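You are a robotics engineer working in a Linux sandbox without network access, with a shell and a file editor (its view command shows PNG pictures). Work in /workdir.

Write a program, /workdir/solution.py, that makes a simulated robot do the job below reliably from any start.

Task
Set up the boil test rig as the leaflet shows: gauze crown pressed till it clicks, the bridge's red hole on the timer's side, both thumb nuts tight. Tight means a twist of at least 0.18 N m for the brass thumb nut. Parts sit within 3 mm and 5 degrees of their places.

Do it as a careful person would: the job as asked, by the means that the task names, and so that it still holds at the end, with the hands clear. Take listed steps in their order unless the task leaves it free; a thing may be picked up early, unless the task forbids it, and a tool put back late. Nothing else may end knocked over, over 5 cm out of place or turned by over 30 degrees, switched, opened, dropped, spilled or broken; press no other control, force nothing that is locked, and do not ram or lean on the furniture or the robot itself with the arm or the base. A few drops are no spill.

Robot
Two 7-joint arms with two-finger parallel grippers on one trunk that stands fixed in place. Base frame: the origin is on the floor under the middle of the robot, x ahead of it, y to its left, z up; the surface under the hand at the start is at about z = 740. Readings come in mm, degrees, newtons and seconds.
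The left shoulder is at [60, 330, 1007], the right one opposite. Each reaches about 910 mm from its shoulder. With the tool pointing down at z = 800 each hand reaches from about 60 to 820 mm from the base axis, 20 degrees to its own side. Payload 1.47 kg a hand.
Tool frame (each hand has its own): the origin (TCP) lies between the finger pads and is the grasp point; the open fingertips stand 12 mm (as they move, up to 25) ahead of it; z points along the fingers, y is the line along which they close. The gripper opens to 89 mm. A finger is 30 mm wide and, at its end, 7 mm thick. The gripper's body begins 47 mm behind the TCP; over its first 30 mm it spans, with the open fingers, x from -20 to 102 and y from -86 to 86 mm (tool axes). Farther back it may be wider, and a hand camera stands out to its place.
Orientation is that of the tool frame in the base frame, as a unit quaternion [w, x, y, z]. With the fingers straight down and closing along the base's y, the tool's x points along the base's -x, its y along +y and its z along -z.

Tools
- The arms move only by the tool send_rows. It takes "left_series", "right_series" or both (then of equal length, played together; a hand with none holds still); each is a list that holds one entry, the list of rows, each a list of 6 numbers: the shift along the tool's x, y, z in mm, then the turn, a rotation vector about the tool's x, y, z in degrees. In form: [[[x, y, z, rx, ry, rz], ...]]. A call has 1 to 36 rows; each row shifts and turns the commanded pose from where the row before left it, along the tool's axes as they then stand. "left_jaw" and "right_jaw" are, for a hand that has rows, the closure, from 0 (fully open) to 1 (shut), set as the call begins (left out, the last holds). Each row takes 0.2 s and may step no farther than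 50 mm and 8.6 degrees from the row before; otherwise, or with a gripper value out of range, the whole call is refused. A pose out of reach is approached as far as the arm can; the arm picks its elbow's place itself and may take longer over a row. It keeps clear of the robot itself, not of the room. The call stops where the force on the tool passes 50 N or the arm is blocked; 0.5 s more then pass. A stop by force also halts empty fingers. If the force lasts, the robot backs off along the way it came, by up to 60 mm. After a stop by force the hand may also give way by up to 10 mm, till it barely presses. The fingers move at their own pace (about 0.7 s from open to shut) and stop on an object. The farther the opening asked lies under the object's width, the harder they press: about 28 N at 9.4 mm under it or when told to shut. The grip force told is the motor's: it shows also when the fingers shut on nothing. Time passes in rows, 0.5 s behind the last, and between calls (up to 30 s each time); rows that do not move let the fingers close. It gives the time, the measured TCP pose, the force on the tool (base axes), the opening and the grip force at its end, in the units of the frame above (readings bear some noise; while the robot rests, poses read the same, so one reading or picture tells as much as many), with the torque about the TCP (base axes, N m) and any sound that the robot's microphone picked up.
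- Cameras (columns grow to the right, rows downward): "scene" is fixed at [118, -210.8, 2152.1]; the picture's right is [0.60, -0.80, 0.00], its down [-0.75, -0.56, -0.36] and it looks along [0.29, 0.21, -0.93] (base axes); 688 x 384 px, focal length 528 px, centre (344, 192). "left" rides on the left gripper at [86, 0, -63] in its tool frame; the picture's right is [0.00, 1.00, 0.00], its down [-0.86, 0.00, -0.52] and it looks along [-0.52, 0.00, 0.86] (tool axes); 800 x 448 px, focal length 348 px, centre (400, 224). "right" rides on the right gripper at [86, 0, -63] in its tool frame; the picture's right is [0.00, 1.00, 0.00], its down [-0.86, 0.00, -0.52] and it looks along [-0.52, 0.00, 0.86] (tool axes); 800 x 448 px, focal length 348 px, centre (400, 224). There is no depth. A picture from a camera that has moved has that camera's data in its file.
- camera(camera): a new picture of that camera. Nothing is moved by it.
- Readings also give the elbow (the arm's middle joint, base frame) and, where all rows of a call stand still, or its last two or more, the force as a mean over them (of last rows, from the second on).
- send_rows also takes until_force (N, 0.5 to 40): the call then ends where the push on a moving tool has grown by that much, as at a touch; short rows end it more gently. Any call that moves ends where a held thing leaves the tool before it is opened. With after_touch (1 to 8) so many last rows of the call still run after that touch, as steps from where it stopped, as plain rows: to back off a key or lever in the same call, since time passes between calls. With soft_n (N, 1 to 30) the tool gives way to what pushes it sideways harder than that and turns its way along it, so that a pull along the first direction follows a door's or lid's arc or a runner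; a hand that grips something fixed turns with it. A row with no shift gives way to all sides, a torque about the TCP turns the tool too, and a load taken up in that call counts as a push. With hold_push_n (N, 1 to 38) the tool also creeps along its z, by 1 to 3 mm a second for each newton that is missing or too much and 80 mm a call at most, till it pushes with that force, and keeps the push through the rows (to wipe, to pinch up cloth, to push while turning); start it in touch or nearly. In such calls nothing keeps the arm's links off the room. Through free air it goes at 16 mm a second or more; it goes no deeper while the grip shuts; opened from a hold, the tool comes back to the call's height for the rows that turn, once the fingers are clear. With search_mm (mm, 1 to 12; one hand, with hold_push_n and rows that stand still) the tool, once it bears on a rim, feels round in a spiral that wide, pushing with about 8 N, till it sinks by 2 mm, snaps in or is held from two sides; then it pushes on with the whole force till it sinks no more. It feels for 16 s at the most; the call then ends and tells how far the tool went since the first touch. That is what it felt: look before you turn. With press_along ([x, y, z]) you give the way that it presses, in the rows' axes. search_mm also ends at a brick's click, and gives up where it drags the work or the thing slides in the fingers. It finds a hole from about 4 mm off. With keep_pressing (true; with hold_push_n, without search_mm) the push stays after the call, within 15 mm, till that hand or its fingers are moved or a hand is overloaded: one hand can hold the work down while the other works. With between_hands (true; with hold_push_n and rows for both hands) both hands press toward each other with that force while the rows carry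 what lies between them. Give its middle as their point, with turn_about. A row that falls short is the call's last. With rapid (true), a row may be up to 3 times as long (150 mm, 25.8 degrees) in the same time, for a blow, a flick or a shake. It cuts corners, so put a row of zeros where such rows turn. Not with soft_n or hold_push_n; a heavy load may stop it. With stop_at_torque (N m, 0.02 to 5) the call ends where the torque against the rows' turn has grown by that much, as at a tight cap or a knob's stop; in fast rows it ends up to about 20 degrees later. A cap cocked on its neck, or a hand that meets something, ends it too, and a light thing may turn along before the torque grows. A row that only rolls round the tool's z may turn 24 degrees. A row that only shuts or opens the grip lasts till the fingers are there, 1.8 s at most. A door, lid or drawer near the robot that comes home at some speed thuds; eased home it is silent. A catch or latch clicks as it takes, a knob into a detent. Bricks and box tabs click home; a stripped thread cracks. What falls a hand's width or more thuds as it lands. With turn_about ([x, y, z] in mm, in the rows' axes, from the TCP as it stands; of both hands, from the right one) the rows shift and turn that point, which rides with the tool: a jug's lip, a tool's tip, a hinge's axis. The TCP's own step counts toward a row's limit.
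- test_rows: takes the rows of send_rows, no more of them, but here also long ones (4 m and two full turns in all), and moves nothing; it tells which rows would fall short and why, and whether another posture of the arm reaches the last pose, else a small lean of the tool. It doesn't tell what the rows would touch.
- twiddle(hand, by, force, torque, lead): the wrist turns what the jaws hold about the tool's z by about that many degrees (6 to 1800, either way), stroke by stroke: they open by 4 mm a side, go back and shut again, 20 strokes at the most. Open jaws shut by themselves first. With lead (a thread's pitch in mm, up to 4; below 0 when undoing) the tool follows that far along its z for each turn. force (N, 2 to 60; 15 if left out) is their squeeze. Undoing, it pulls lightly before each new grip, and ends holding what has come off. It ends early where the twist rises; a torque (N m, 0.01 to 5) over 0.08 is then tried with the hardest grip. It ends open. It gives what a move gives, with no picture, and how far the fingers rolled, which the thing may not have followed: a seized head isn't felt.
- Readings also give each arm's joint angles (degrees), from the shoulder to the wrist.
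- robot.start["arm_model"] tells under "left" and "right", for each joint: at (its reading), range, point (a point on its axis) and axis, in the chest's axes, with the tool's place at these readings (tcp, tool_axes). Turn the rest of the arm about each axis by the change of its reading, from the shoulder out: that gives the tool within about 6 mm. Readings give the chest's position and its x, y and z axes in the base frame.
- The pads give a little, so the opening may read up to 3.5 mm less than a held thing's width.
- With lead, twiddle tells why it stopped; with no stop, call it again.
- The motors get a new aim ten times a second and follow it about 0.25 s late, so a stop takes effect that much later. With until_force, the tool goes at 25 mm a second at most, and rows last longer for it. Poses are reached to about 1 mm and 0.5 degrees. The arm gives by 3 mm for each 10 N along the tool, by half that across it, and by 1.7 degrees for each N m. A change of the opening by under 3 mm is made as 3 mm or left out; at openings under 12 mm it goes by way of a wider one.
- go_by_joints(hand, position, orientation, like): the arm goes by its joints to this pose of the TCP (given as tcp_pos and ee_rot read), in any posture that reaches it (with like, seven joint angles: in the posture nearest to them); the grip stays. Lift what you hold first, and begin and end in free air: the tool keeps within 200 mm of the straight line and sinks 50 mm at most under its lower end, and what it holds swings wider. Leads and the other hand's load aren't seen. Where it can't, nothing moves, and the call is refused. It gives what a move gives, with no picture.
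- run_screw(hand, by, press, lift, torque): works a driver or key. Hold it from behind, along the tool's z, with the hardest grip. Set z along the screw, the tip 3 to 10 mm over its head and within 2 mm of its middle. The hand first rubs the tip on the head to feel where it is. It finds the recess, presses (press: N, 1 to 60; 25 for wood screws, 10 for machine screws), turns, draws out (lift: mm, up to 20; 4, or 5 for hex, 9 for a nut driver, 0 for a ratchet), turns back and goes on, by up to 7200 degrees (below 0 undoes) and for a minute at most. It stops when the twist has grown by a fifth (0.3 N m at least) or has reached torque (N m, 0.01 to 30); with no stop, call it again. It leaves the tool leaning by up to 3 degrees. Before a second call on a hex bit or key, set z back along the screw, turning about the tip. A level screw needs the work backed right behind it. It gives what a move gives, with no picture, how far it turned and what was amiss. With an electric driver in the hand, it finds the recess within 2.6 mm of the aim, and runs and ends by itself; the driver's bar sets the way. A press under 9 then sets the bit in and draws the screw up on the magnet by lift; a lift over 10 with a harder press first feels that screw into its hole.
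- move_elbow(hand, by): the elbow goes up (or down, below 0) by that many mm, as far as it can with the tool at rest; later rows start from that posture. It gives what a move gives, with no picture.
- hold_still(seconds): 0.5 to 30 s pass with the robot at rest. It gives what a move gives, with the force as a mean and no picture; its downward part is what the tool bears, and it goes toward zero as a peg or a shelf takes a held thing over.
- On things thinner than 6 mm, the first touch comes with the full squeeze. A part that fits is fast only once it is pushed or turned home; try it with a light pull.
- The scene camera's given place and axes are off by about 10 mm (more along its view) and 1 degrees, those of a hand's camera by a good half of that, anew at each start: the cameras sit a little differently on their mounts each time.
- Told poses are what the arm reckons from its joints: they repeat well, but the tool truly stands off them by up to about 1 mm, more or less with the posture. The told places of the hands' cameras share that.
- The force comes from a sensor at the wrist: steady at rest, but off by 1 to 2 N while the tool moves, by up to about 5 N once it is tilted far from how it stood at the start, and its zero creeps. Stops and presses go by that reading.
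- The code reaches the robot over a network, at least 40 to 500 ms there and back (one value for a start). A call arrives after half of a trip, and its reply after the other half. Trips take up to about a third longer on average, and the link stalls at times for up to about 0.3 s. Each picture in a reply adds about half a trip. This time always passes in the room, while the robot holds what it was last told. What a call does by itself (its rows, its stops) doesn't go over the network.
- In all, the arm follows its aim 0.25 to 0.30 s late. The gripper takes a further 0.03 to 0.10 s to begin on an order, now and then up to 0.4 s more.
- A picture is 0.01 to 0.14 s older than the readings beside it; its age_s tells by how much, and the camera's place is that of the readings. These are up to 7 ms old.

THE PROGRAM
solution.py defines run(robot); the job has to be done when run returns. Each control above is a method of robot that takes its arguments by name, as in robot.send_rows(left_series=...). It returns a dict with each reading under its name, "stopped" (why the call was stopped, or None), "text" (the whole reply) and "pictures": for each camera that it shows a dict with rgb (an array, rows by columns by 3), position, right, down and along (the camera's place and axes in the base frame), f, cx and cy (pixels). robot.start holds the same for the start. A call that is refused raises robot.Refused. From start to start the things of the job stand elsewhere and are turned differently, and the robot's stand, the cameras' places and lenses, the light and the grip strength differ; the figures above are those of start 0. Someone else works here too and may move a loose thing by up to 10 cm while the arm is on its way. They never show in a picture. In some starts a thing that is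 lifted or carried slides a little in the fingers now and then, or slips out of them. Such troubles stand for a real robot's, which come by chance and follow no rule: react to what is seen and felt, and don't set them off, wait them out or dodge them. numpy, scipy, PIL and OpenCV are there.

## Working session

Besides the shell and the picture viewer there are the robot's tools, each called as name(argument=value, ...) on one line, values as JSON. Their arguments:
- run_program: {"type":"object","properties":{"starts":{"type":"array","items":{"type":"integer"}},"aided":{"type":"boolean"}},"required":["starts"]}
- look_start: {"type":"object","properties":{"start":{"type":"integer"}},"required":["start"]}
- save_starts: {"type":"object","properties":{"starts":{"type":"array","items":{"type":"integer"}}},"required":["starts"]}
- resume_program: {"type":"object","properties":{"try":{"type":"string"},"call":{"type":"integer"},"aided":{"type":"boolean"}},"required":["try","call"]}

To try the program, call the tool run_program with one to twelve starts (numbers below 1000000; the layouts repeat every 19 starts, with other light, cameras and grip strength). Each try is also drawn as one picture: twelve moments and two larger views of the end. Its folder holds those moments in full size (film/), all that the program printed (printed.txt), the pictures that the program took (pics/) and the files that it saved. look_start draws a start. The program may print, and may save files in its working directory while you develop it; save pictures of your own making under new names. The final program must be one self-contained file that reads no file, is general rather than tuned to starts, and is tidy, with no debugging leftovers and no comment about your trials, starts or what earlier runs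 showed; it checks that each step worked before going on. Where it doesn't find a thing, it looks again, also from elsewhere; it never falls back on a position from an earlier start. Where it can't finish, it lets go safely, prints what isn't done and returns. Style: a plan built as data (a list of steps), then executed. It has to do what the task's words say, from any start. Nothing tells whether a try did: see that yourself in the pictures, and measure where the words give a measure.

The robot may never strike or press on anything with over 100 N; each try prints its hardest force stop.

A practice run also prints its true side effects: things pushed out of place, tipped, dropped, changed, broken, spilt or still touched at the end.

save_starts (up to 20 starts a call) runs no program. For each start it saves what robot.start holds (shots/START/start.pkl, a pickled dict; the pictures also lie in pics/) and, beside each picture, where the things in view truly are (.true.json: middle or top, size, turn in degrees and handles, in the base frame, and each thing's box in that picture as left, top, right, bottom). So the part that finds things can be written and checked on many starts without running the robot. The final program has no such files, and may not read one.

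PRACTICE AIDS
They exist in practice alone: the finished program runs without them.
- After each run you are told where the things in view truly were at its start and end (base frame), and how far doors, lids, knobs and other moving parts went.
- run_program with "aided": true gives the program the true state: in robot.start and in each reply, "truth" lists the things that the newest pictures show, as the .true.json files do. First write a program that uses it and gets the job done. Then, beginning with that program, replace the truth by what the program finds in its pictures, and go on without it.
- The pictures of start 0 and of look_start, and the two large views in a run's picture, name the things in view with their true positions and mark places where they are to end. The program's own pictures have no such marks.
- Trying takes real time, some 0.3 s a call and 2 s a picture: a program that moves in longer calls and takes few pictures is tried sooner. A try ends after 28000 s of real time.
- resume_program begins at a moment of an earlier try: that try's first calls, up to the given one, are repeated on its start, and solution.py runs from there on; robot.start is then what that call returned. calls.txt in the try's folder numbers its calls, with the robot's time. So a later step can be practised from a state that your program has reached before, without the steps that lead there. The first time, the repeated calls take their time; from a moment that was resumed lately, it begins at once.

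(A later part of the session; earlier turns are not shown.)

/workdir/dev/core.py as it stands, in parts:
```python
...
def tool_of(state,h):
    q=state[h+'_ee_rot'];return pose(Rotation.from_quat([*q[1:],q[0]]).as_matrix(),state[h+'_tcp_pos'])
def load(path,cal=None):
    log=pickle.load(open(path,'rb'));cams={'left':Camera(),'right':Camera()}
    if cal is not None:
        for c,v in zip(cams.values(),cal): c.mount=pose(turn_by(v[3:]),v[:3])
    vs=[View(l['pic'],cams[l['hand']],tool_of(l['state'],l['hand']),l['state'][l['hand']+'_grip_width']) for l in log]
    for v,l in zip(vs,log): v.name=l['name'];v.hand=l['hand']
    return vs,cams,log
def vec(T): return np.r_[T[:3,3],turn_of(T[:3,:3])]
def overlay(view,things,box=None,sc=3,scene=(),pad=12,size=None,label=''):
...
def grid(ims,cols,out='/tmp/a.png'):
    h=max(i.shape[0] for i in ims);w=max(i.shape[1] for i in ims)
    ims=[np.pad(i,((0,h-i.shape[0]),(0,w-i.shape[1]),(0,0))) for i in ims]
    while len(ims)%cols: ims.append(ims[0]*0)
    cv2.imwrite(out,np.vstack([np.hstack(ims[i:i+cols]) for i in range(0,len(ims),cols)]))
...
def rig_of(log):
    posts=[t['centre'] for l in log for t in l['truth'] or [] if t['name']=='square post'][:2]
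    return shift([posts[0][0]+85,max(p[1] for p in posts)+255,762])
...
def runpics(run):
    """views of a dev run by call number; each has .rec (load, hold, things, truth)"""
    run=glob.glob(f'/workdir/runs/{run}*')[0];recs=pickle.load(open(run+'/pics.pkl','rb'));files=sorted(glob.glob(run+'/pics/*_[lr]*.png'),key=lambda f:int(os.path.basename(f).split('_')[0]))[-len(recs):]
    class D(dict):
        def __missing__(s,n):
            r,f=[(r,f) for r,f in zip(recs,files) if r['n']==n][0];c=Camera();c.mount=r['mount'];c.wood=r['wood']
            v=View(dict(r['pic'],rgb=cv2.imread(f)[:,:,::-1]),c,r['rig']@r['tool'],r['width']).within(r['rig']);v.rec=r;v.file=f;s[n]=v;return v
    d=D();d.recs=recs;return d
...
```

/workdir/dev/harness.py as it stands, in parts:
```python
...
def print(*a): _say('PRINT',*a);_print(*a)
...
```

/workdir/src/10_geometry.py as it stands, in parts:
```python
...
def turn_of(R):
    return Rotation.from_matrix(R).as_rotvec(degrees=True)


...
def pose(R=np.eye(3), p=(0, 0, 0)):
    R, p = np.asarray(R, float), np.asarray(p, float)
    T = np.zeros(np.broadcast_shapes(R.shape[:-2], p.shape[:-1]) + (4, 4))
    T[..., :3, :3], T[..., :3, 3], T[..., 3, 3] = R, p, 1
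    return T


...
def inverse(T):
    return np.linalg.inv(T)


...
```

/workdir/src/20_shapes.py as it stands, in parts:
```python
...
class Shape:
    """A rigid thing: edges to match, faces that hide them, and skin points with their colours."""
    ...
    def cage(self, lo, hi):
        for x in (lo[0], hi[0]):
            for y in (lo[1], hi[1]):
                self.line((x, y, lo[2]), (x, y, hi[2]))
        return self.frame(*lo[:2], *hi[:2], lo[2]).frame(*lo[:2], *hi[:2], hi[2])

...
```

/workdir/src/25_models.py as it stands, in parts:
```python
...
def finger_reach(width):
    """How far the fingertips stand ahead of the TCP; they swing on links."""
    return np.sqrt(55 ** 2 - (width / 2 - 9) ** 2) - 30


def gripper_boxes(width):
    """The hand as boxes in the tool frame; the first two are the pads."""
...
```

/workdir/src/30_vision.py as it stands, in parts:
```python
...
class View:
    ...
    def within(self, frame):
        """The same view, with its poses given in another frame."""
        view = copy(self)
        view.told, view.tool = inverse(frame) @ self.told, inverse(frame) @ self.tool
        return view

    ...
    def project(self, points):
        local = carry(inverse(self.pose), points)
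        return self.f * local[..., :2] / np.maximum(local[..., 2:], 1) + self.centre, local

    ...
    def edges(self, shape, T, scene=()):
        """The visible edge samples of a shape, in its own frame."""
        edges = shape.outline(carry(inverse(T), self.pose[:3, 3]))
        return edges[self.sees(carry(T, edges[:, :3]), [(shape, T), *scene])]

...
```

View /tmp/a.png

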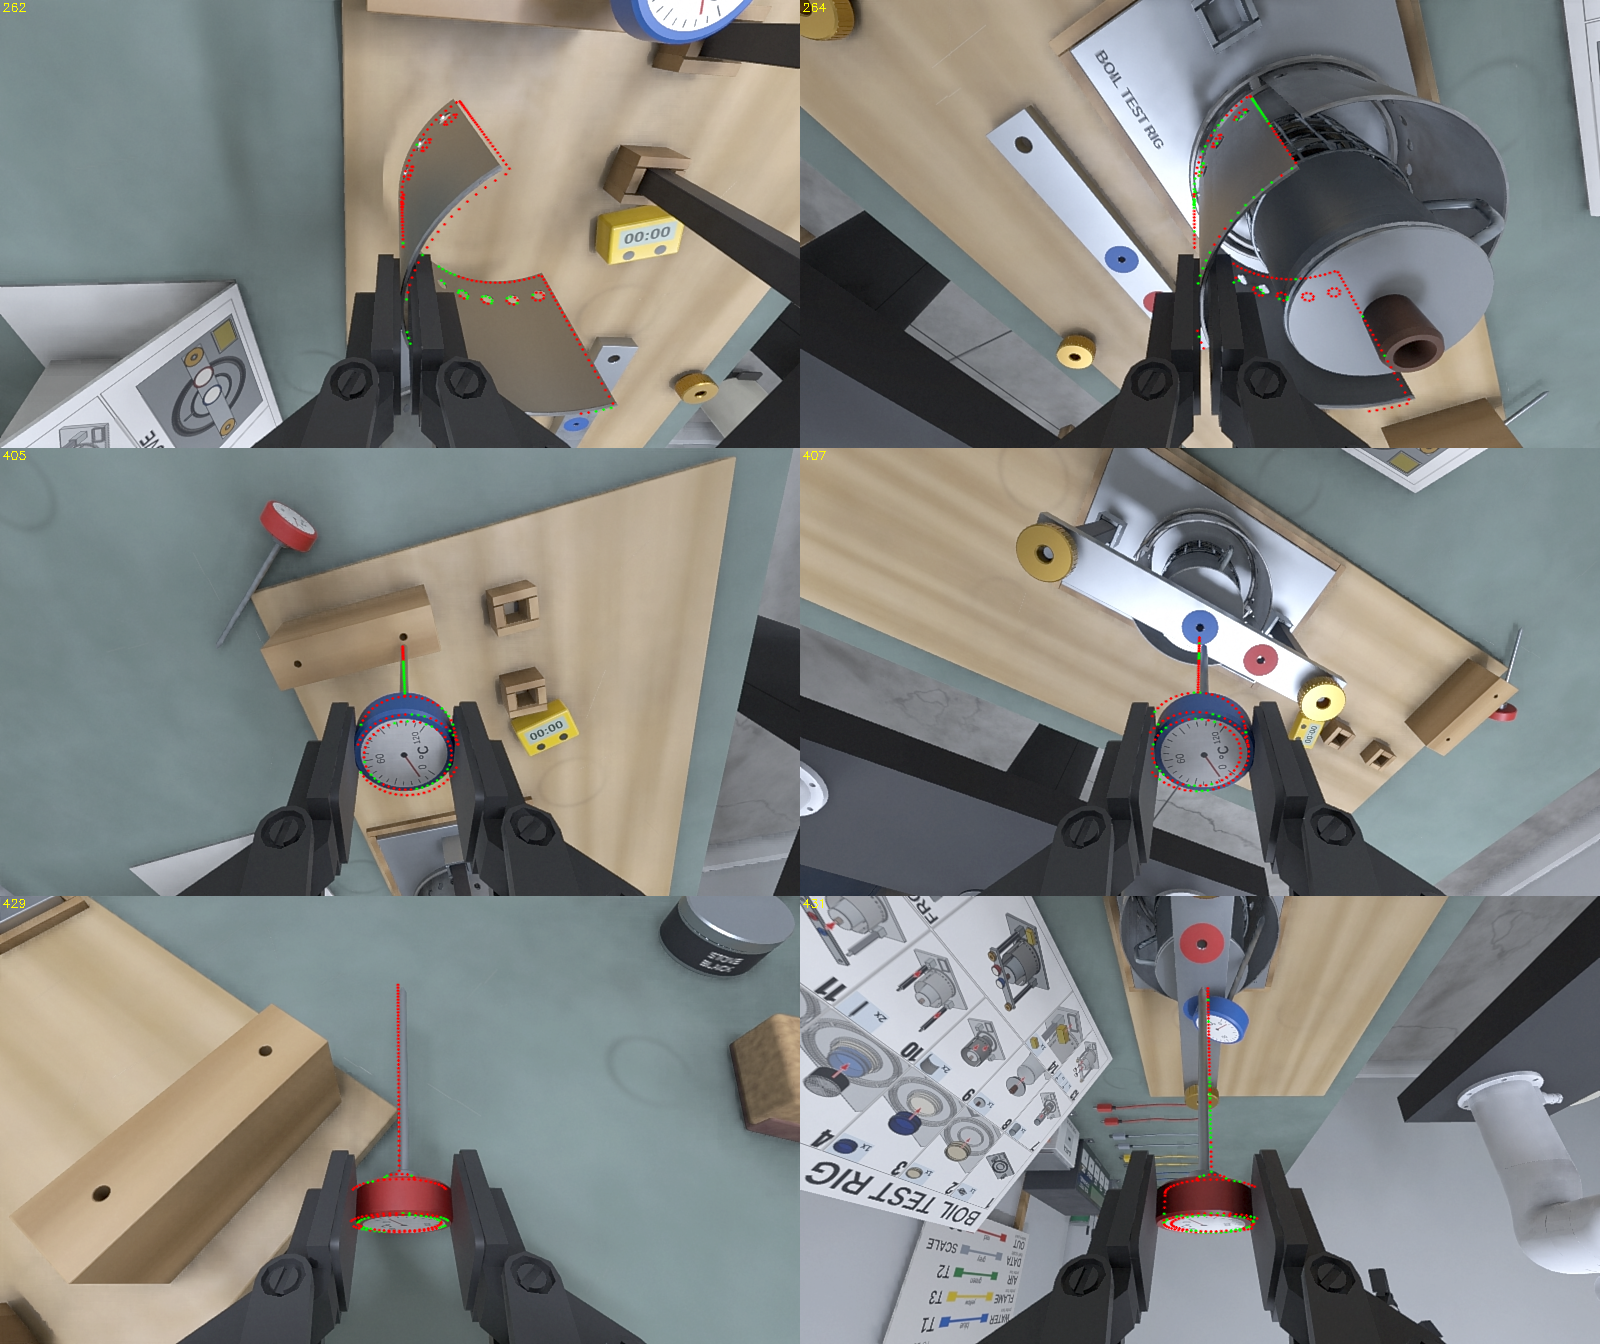

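```bash
cd /workdir && cat > /tmp/t.py <<'E'
exec(open('dev/core.py').read())
P=runpics('011');ims=[]
for n,b in ((405,(365,170,445,290)),(407,(365,150,445,270)),(429,(365,75,445,195)),(429,(345,230,465,350)),(431,(365,15,445,135))):
    ims.append(overlay(P[n],[],b,4,label=str(n)))
grid(ims,5)
print(P[429].rgb[200,392:414,1],P[429].rgb[120,392:414,1],P[431].rgb[250,392:414,1],P[405].rgb[230,394:414,1],sep='\n')
E
python3 /tmp/t.py
```

```text
[103 103 102 104 104 103 103  86  92 100 110 114 114 108  98  94 106 106 106 107 106 107]
[119 118 118 118 117 118 123 103 100 108 112 111 105 100  98 120 121 120 121 123 122 122]
[102 100  98  98 104 102  89  97  89  82  77  77  78  74  66  58  65 105 102 101 103 102]
[138 141 142 142 142 135  72  66  72  75  78  81  83  91 137 150 147 143 144 144]
```

View /tmp/a.png

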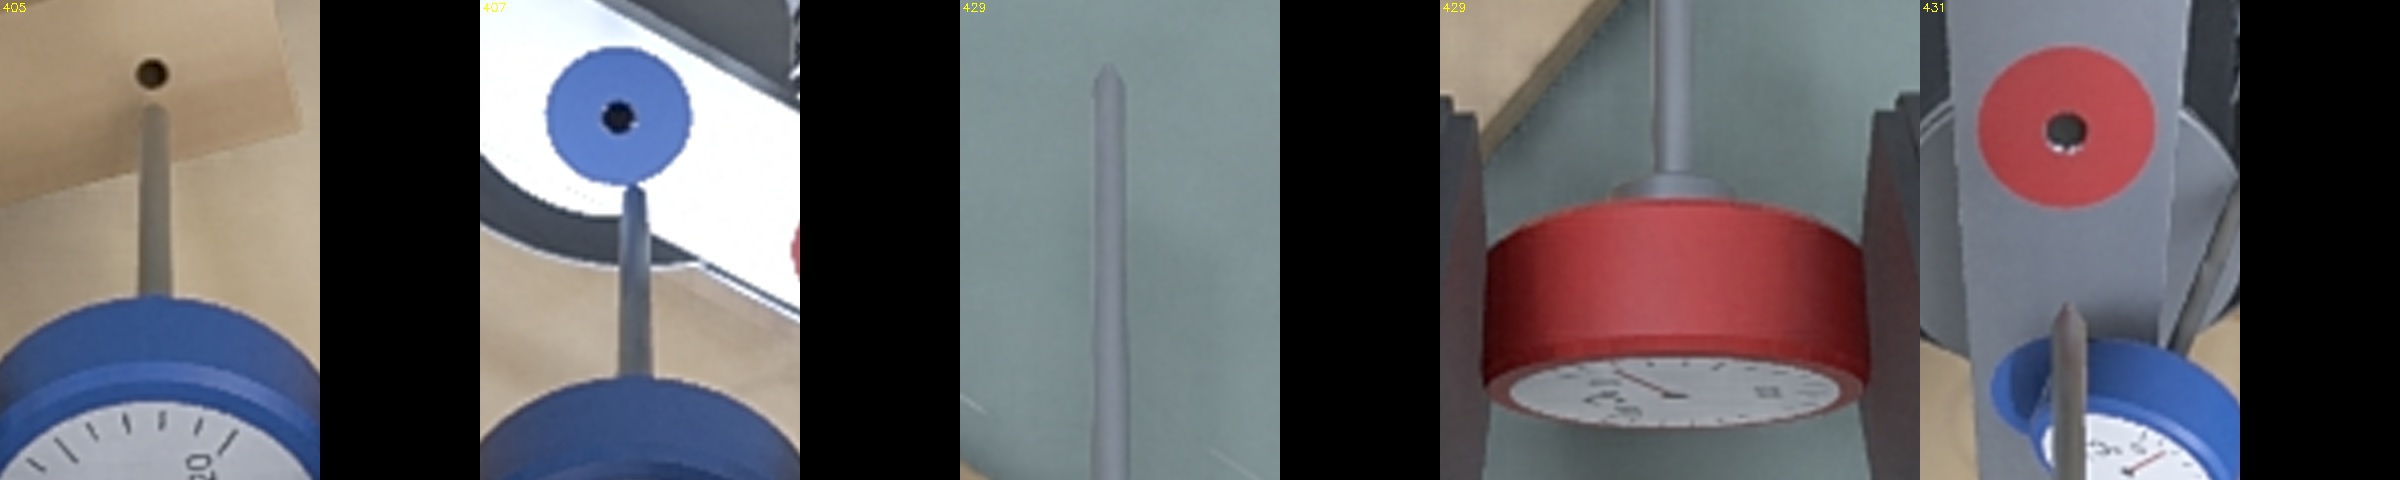

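```bash
cd /workdir && cat > /tmp/t.py <<'E'
exec(open('dev/core.py').read())
P=runpics('011');ims=[]
for n in (429,405,262,124,146,352):
    v=P[n].within(P[n].tool);w=v.width;t=finger_reach(w)
    print(n,w,vec(v.told),vec(v.camera.mount),v.centre,v.project(np.array([[0,0,0],[15,-w/2,t],[15,w/2,t]]))[0].ravel(),vec(v.rec['hold']))
    s=Shape(gap=1.5)
    for b in gripper_boxes(w)[:2]: s.cage(*b)
    im=overlay(v,[],(300,230,510,400),3,label=str(n))
    for u in v.project(s.edges[:,:3])[0]: cv2.circle(im,(int(16*3*(u[0]-300)),int(16*3*(u[1]-230))),12,(0,255,0),-1,cv2.LINE_AA,4)
    ims.append(im)
grid(ims,3)
E
python3 /tmp/t.py
```

```text
429 33.6 [ 87.61   1.86 -62.36 -24.28 -24.43  87.57] [-2.32  8.36 -2.8   0.19  0.46  0.32] [399.5 223.5] [399.37 343.08 347.68 252.28 449.73 251.74] [  51.39    0.    113.58    0.   -148.     -0.  ]
405 33.2 [ 88.41  -1.14 -62.46 -24.48 -24.34  87.56] [-2.32  8.36 -2.8   0.19  0.46  0.32] [399.5 223.5] [408.73 344.14 356.62 253.64 456.95 252.98] [  -6.09   -0.    107.48 -107.62  140.25   -3.76]
262 3.6 [ 88.79  -1.23 -62.29 -24.48 -24.42  87.52] [-2.32  8.36 -2.8   0.19  0.46  0.32] [399.5 223.5] [409.1  345.11 401.82 254.14 412.69 254.08] [ -0.31  58.7   97.19 -90.   155.88  -0.  ]
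124 38.0 [ 87.19   0.07 -63.94 -24.41 -24.47  87.5 ] [ 0.87 -1.34 -3.28 -0.49 -0.06 -0.26] [399.5 223.5] [395.97 364.5  339.9  272.65 453.82 273.34] [  0.78   0.    39.13 172.77 -46.29  -6.03]
146 52.8 [ 86.08   0.6  -63.76 -24.32 -24.47  87.46] [ 0.87 -1.34 -3.28 -0.49 -0.06 -0.26] [399.5 223.5] [394.24 362.97 314.58 274.2  476.17 275.36] [ -0.13   0.    27.16 166.3   68.88   0.  ]
352 30.0 [ 86.59  -0.4  -63.   -24.46 -24.46  87.59] [ 0.87 -1.34 -3.28 -0.49 -0.06 -0.26] [399.5 223.5] [397.68 365.84 353.05 271.96 443.46 272.35] [  -0.14    0.     30.35 -109.58  142.8    -0.  ]
```

View /tmp/a.png

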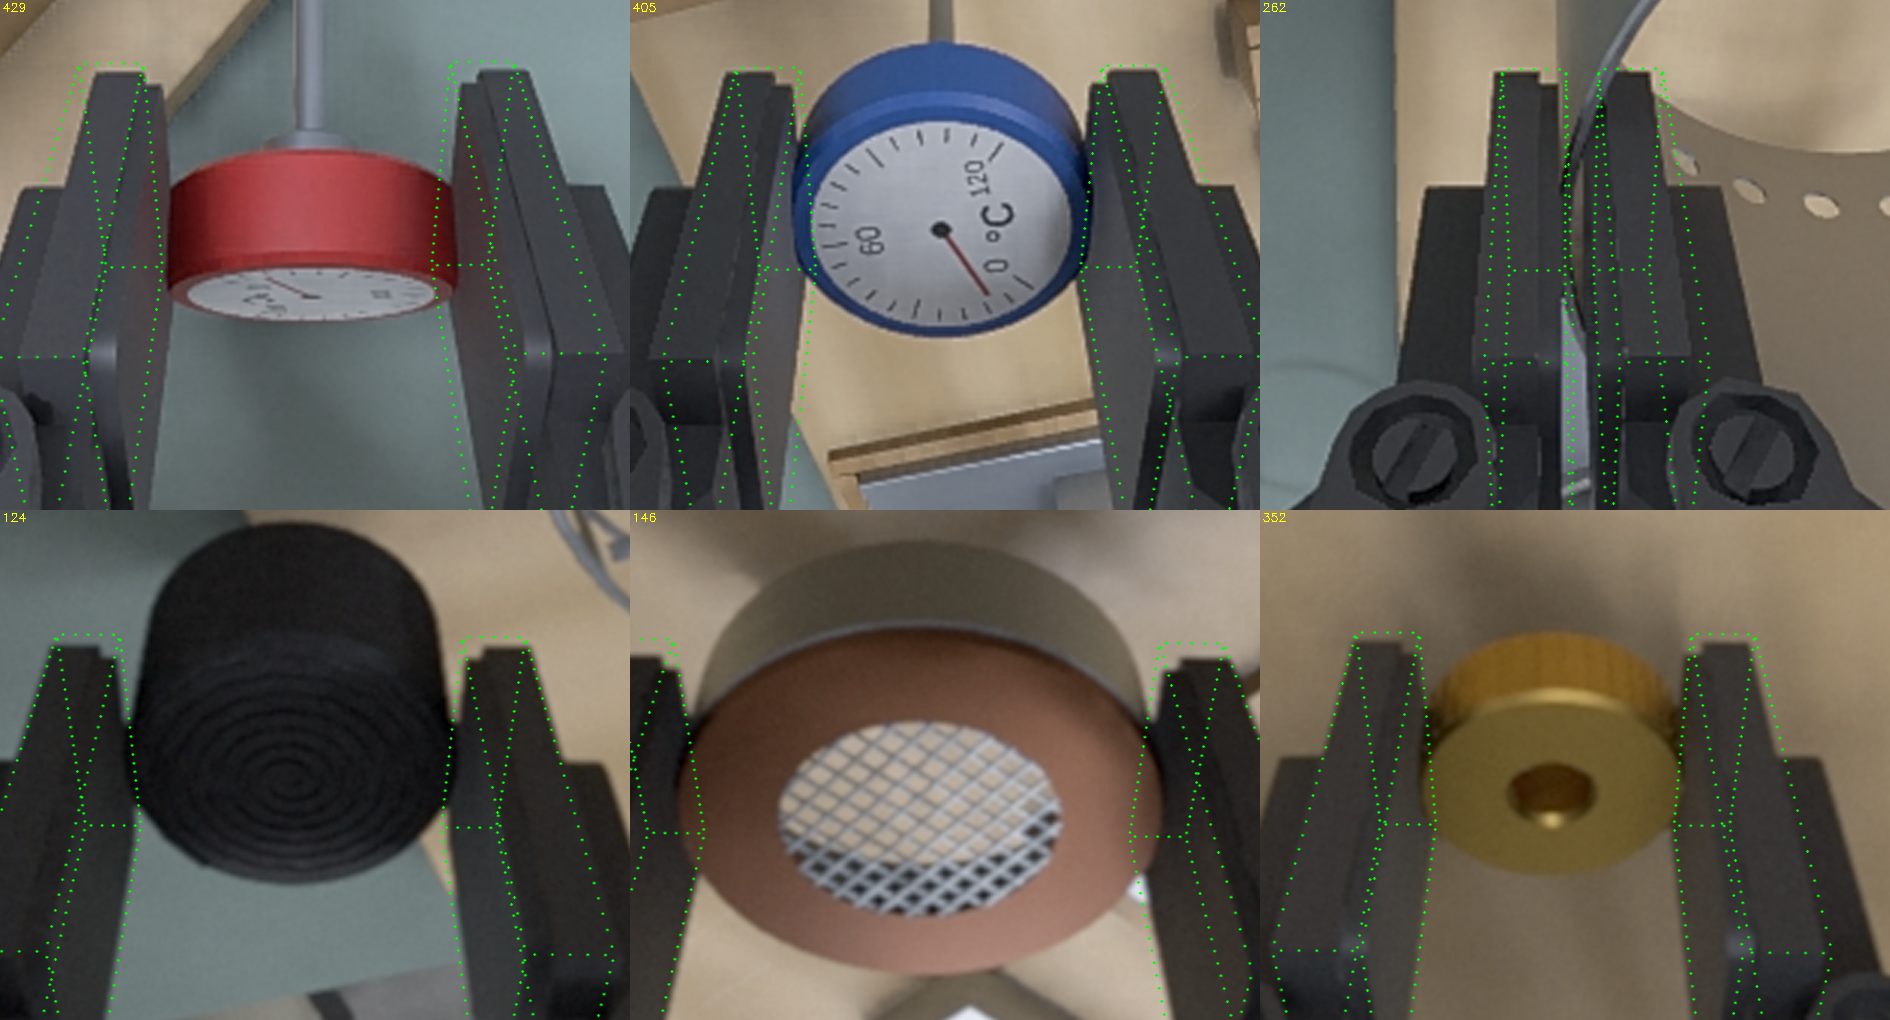

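```bash
cd /workdir && cat > /tmp/t.py <<'E'
exec(open('dev/core.py').read())
def reg(tools,cams,label):
    tools=np.array(tools);cams=np.array(cams);d=cams[:,:3,3]-tools[:,:3,3]
    A=np.concatenate([tools[:,:3,:3],np.tile(np.eye(3),(len(d),1,1))],2).reshape(-1,6)
    x=np.linalg.lstsq(A,d.ravel(),rcond=None)[0];r=(d.ravel()-A@x).reshape(-1,3)
    rel=inverse(tools)@cams
    print(label,len(d),'a',x[:3],'b',x[3:],'res',r.std(0),'raw',rel[:,:3,3].std(0),'rot',turn_of(rel[:,:3,:3]).std(0))
    return r
P=runpics('011')
def told(p): return pose(Rotation.from_matrix(np.c_[p['right'],p['down'],p['along']]).as_matrix(),p['position'])
for h in('left','right'):
    R=[r for r in P.recs if r['hand']==h];res=reg([r['rig']@r['tool'] for r in R],[told(r['pic']) for r in R],h)
for s in range(19):
    log=pickle.load(open(f'survey/{s}.pkl','rb'));cal=np.load(f'dev/rig_s{s}.npy');C=rig_of(log)[:3,3]
    for i,h in enumerate(('left','right')):
        L=[l for l in log if l['hand']==h];reg([tool_of(l['state'],h) for l in L],[told(l['pic']) for l in L],f'{s} {h[0]} rigoff {cal[i,6:9]-C}')
    if s>4:break
E
python3 /tmp/t.py
```

```text
left 45 a [ 86.17   0.05 -63.29] b [ 0.41 -0.42  0.36] res [0.16 0.17 0.26] raw [0.46 0.44 0.28] rot [0.07 0.07 0.06]
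right 75 a [ 87.61   0.   -62.16] b [ 1.04 -1.09  0.18] res [0.22 0.19 0.23] raw [1.07 0.99 0.4 ] rot [0.09 0.07 0.05]
0 l rigoff [ 0.36 -1.14  0.  ] 10 a [ 86.01  -0.01 -62.3 ] b [ 0.35 -0.44  1.46] res [0.16 0.18 0.28] raw [0.56 0.47 0.29] rot [0.04 0.03 0.07]
0 r rigoff [ 0.45 -1.67  0.  ] 10 a [ 86.23  -0.03 -63.38] b [ 1.08 -1.19 -0.41] res [0.27 0.18 0.46] raw [1.15 1.03 0.67] rot [0.07 0.06 0.05]
1 l rigoff [ 0.44 -0.25  0.  ] 10 a [ 86.05  -0.02 -62.92] b [ 0.16 -0.65  0.73] res [0.23 0.4  0.31] raw [0.62 0.58 0.3 ] rot [0.1  0.1  0.17]
1 r rigoff [ 0.32 -1.6   0.  ] 10 a [ 86.33  -0.16 -64.04] b [ 0.08 -1.46 -0.63] res [0.51 0.32 0.53] raw [1.04 1.13 0.66] rot [0.13 0.1  0.09]
2 l rigoff [-0.76 -0.32  0.  ] 10 a [ 86.28   0.04 -64.07] b [-0.13 -0.62 -0.47] res [0.26 0.36 0.48] raw [0.49 0.53 0.54] rot [0.14 0.23 0.09]
2 r rigoff [-0.77 -0.76  0.  ] 10 a [ 86.23  -0.17 -63.36] b [ 0.01 -1.31 -0.15] res [0.35 0.31 0.33] raw [0.72 1.14 0.44] rot [0.04 0.11 0.07]
3 l rigoff [-0.12 -0.79  0.  ] 10 a [ 86.19  -0.09 -63.64] b [-0.12 -0.84 -0.14] res [0.34 0.17 0.38] raw [0.62 0.68 0.35] rot [0.03 0.07 0.06]
3 r rigoff [-0.32 -1.58  0.  ] 10 a [ 86.21  -0.18 -63.9 ] b [-0.46 -1.5  -0.6 ] res [0.22 0.33 0.23] raw [0.92 1.31 0.37] rot [0.07 0.09 0.1 ]
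4 l rigoff [-0.36  1.51  0.  ] 10 a [ 86.38  -0.01 -63.44] b [0.33 0.71 0.68] res [0.18 0.21 0.53] raw [0.53 0.58 0.58] rot [0.04 0.06 0.06]
4 r rigoff [1.07 2.69 0.  ] 10 a [ 85.93  -0.11 -61.66] b [0.92 1.83 1.64] res [0.25 0.33 0.25] raw [1.51 1.56 0.32] rot [0.05 0.07 0.13]
5 l rigoff [-0.09 -0.02  0.  ] 10 a [ 86.4    0.04 -64.43] b [-0.37 -0.53 -0.87] res [0.38 0.38 0.35] raw [0.48 0.67 0.39] rot [0.19 0.09 0.18]
5 r rigoff [-1.11 -0.35  0.  ] 10 a [ 86.16  -0.12 -62.5 ] b [-1.41 -0.71  0.63] res [0.24 0.34 0.21] raw [0.94 1.23 0.35] rot [0.12 0.07 0.16]
```

```bash
cd /workdir; ls; wc -l src/*.py dev/*.py
```

```text
dev
pics
runs
shots
solution.py
src
start0
summ.py
survey
  129 src/10_geometry.py
  143 src/20_shapes.py
  153 src/25_models.py
  186 src/30_vision.py
  141 src/35_search.py
  125 src/40_arm.py
  112 src/45_grips.py
  186 src/50_bench.py
  152 src/60_job.py
    7 src/90_run.py
   46 dev/ba.py
  127 dev/core.py
   16 dev/det.py
   12 dev/det2.py
   48 dev/dims.py
   93 dev/harness.py
   53 dev/kin.py
    4 dev/lay.py
   22 dev/ortho.py
   19 dev/plan.py
    9 dev/sheet.py
   24 dev/t.py
    9 dev/t1.py
   44 dev/xlib.py
 1860 total
```

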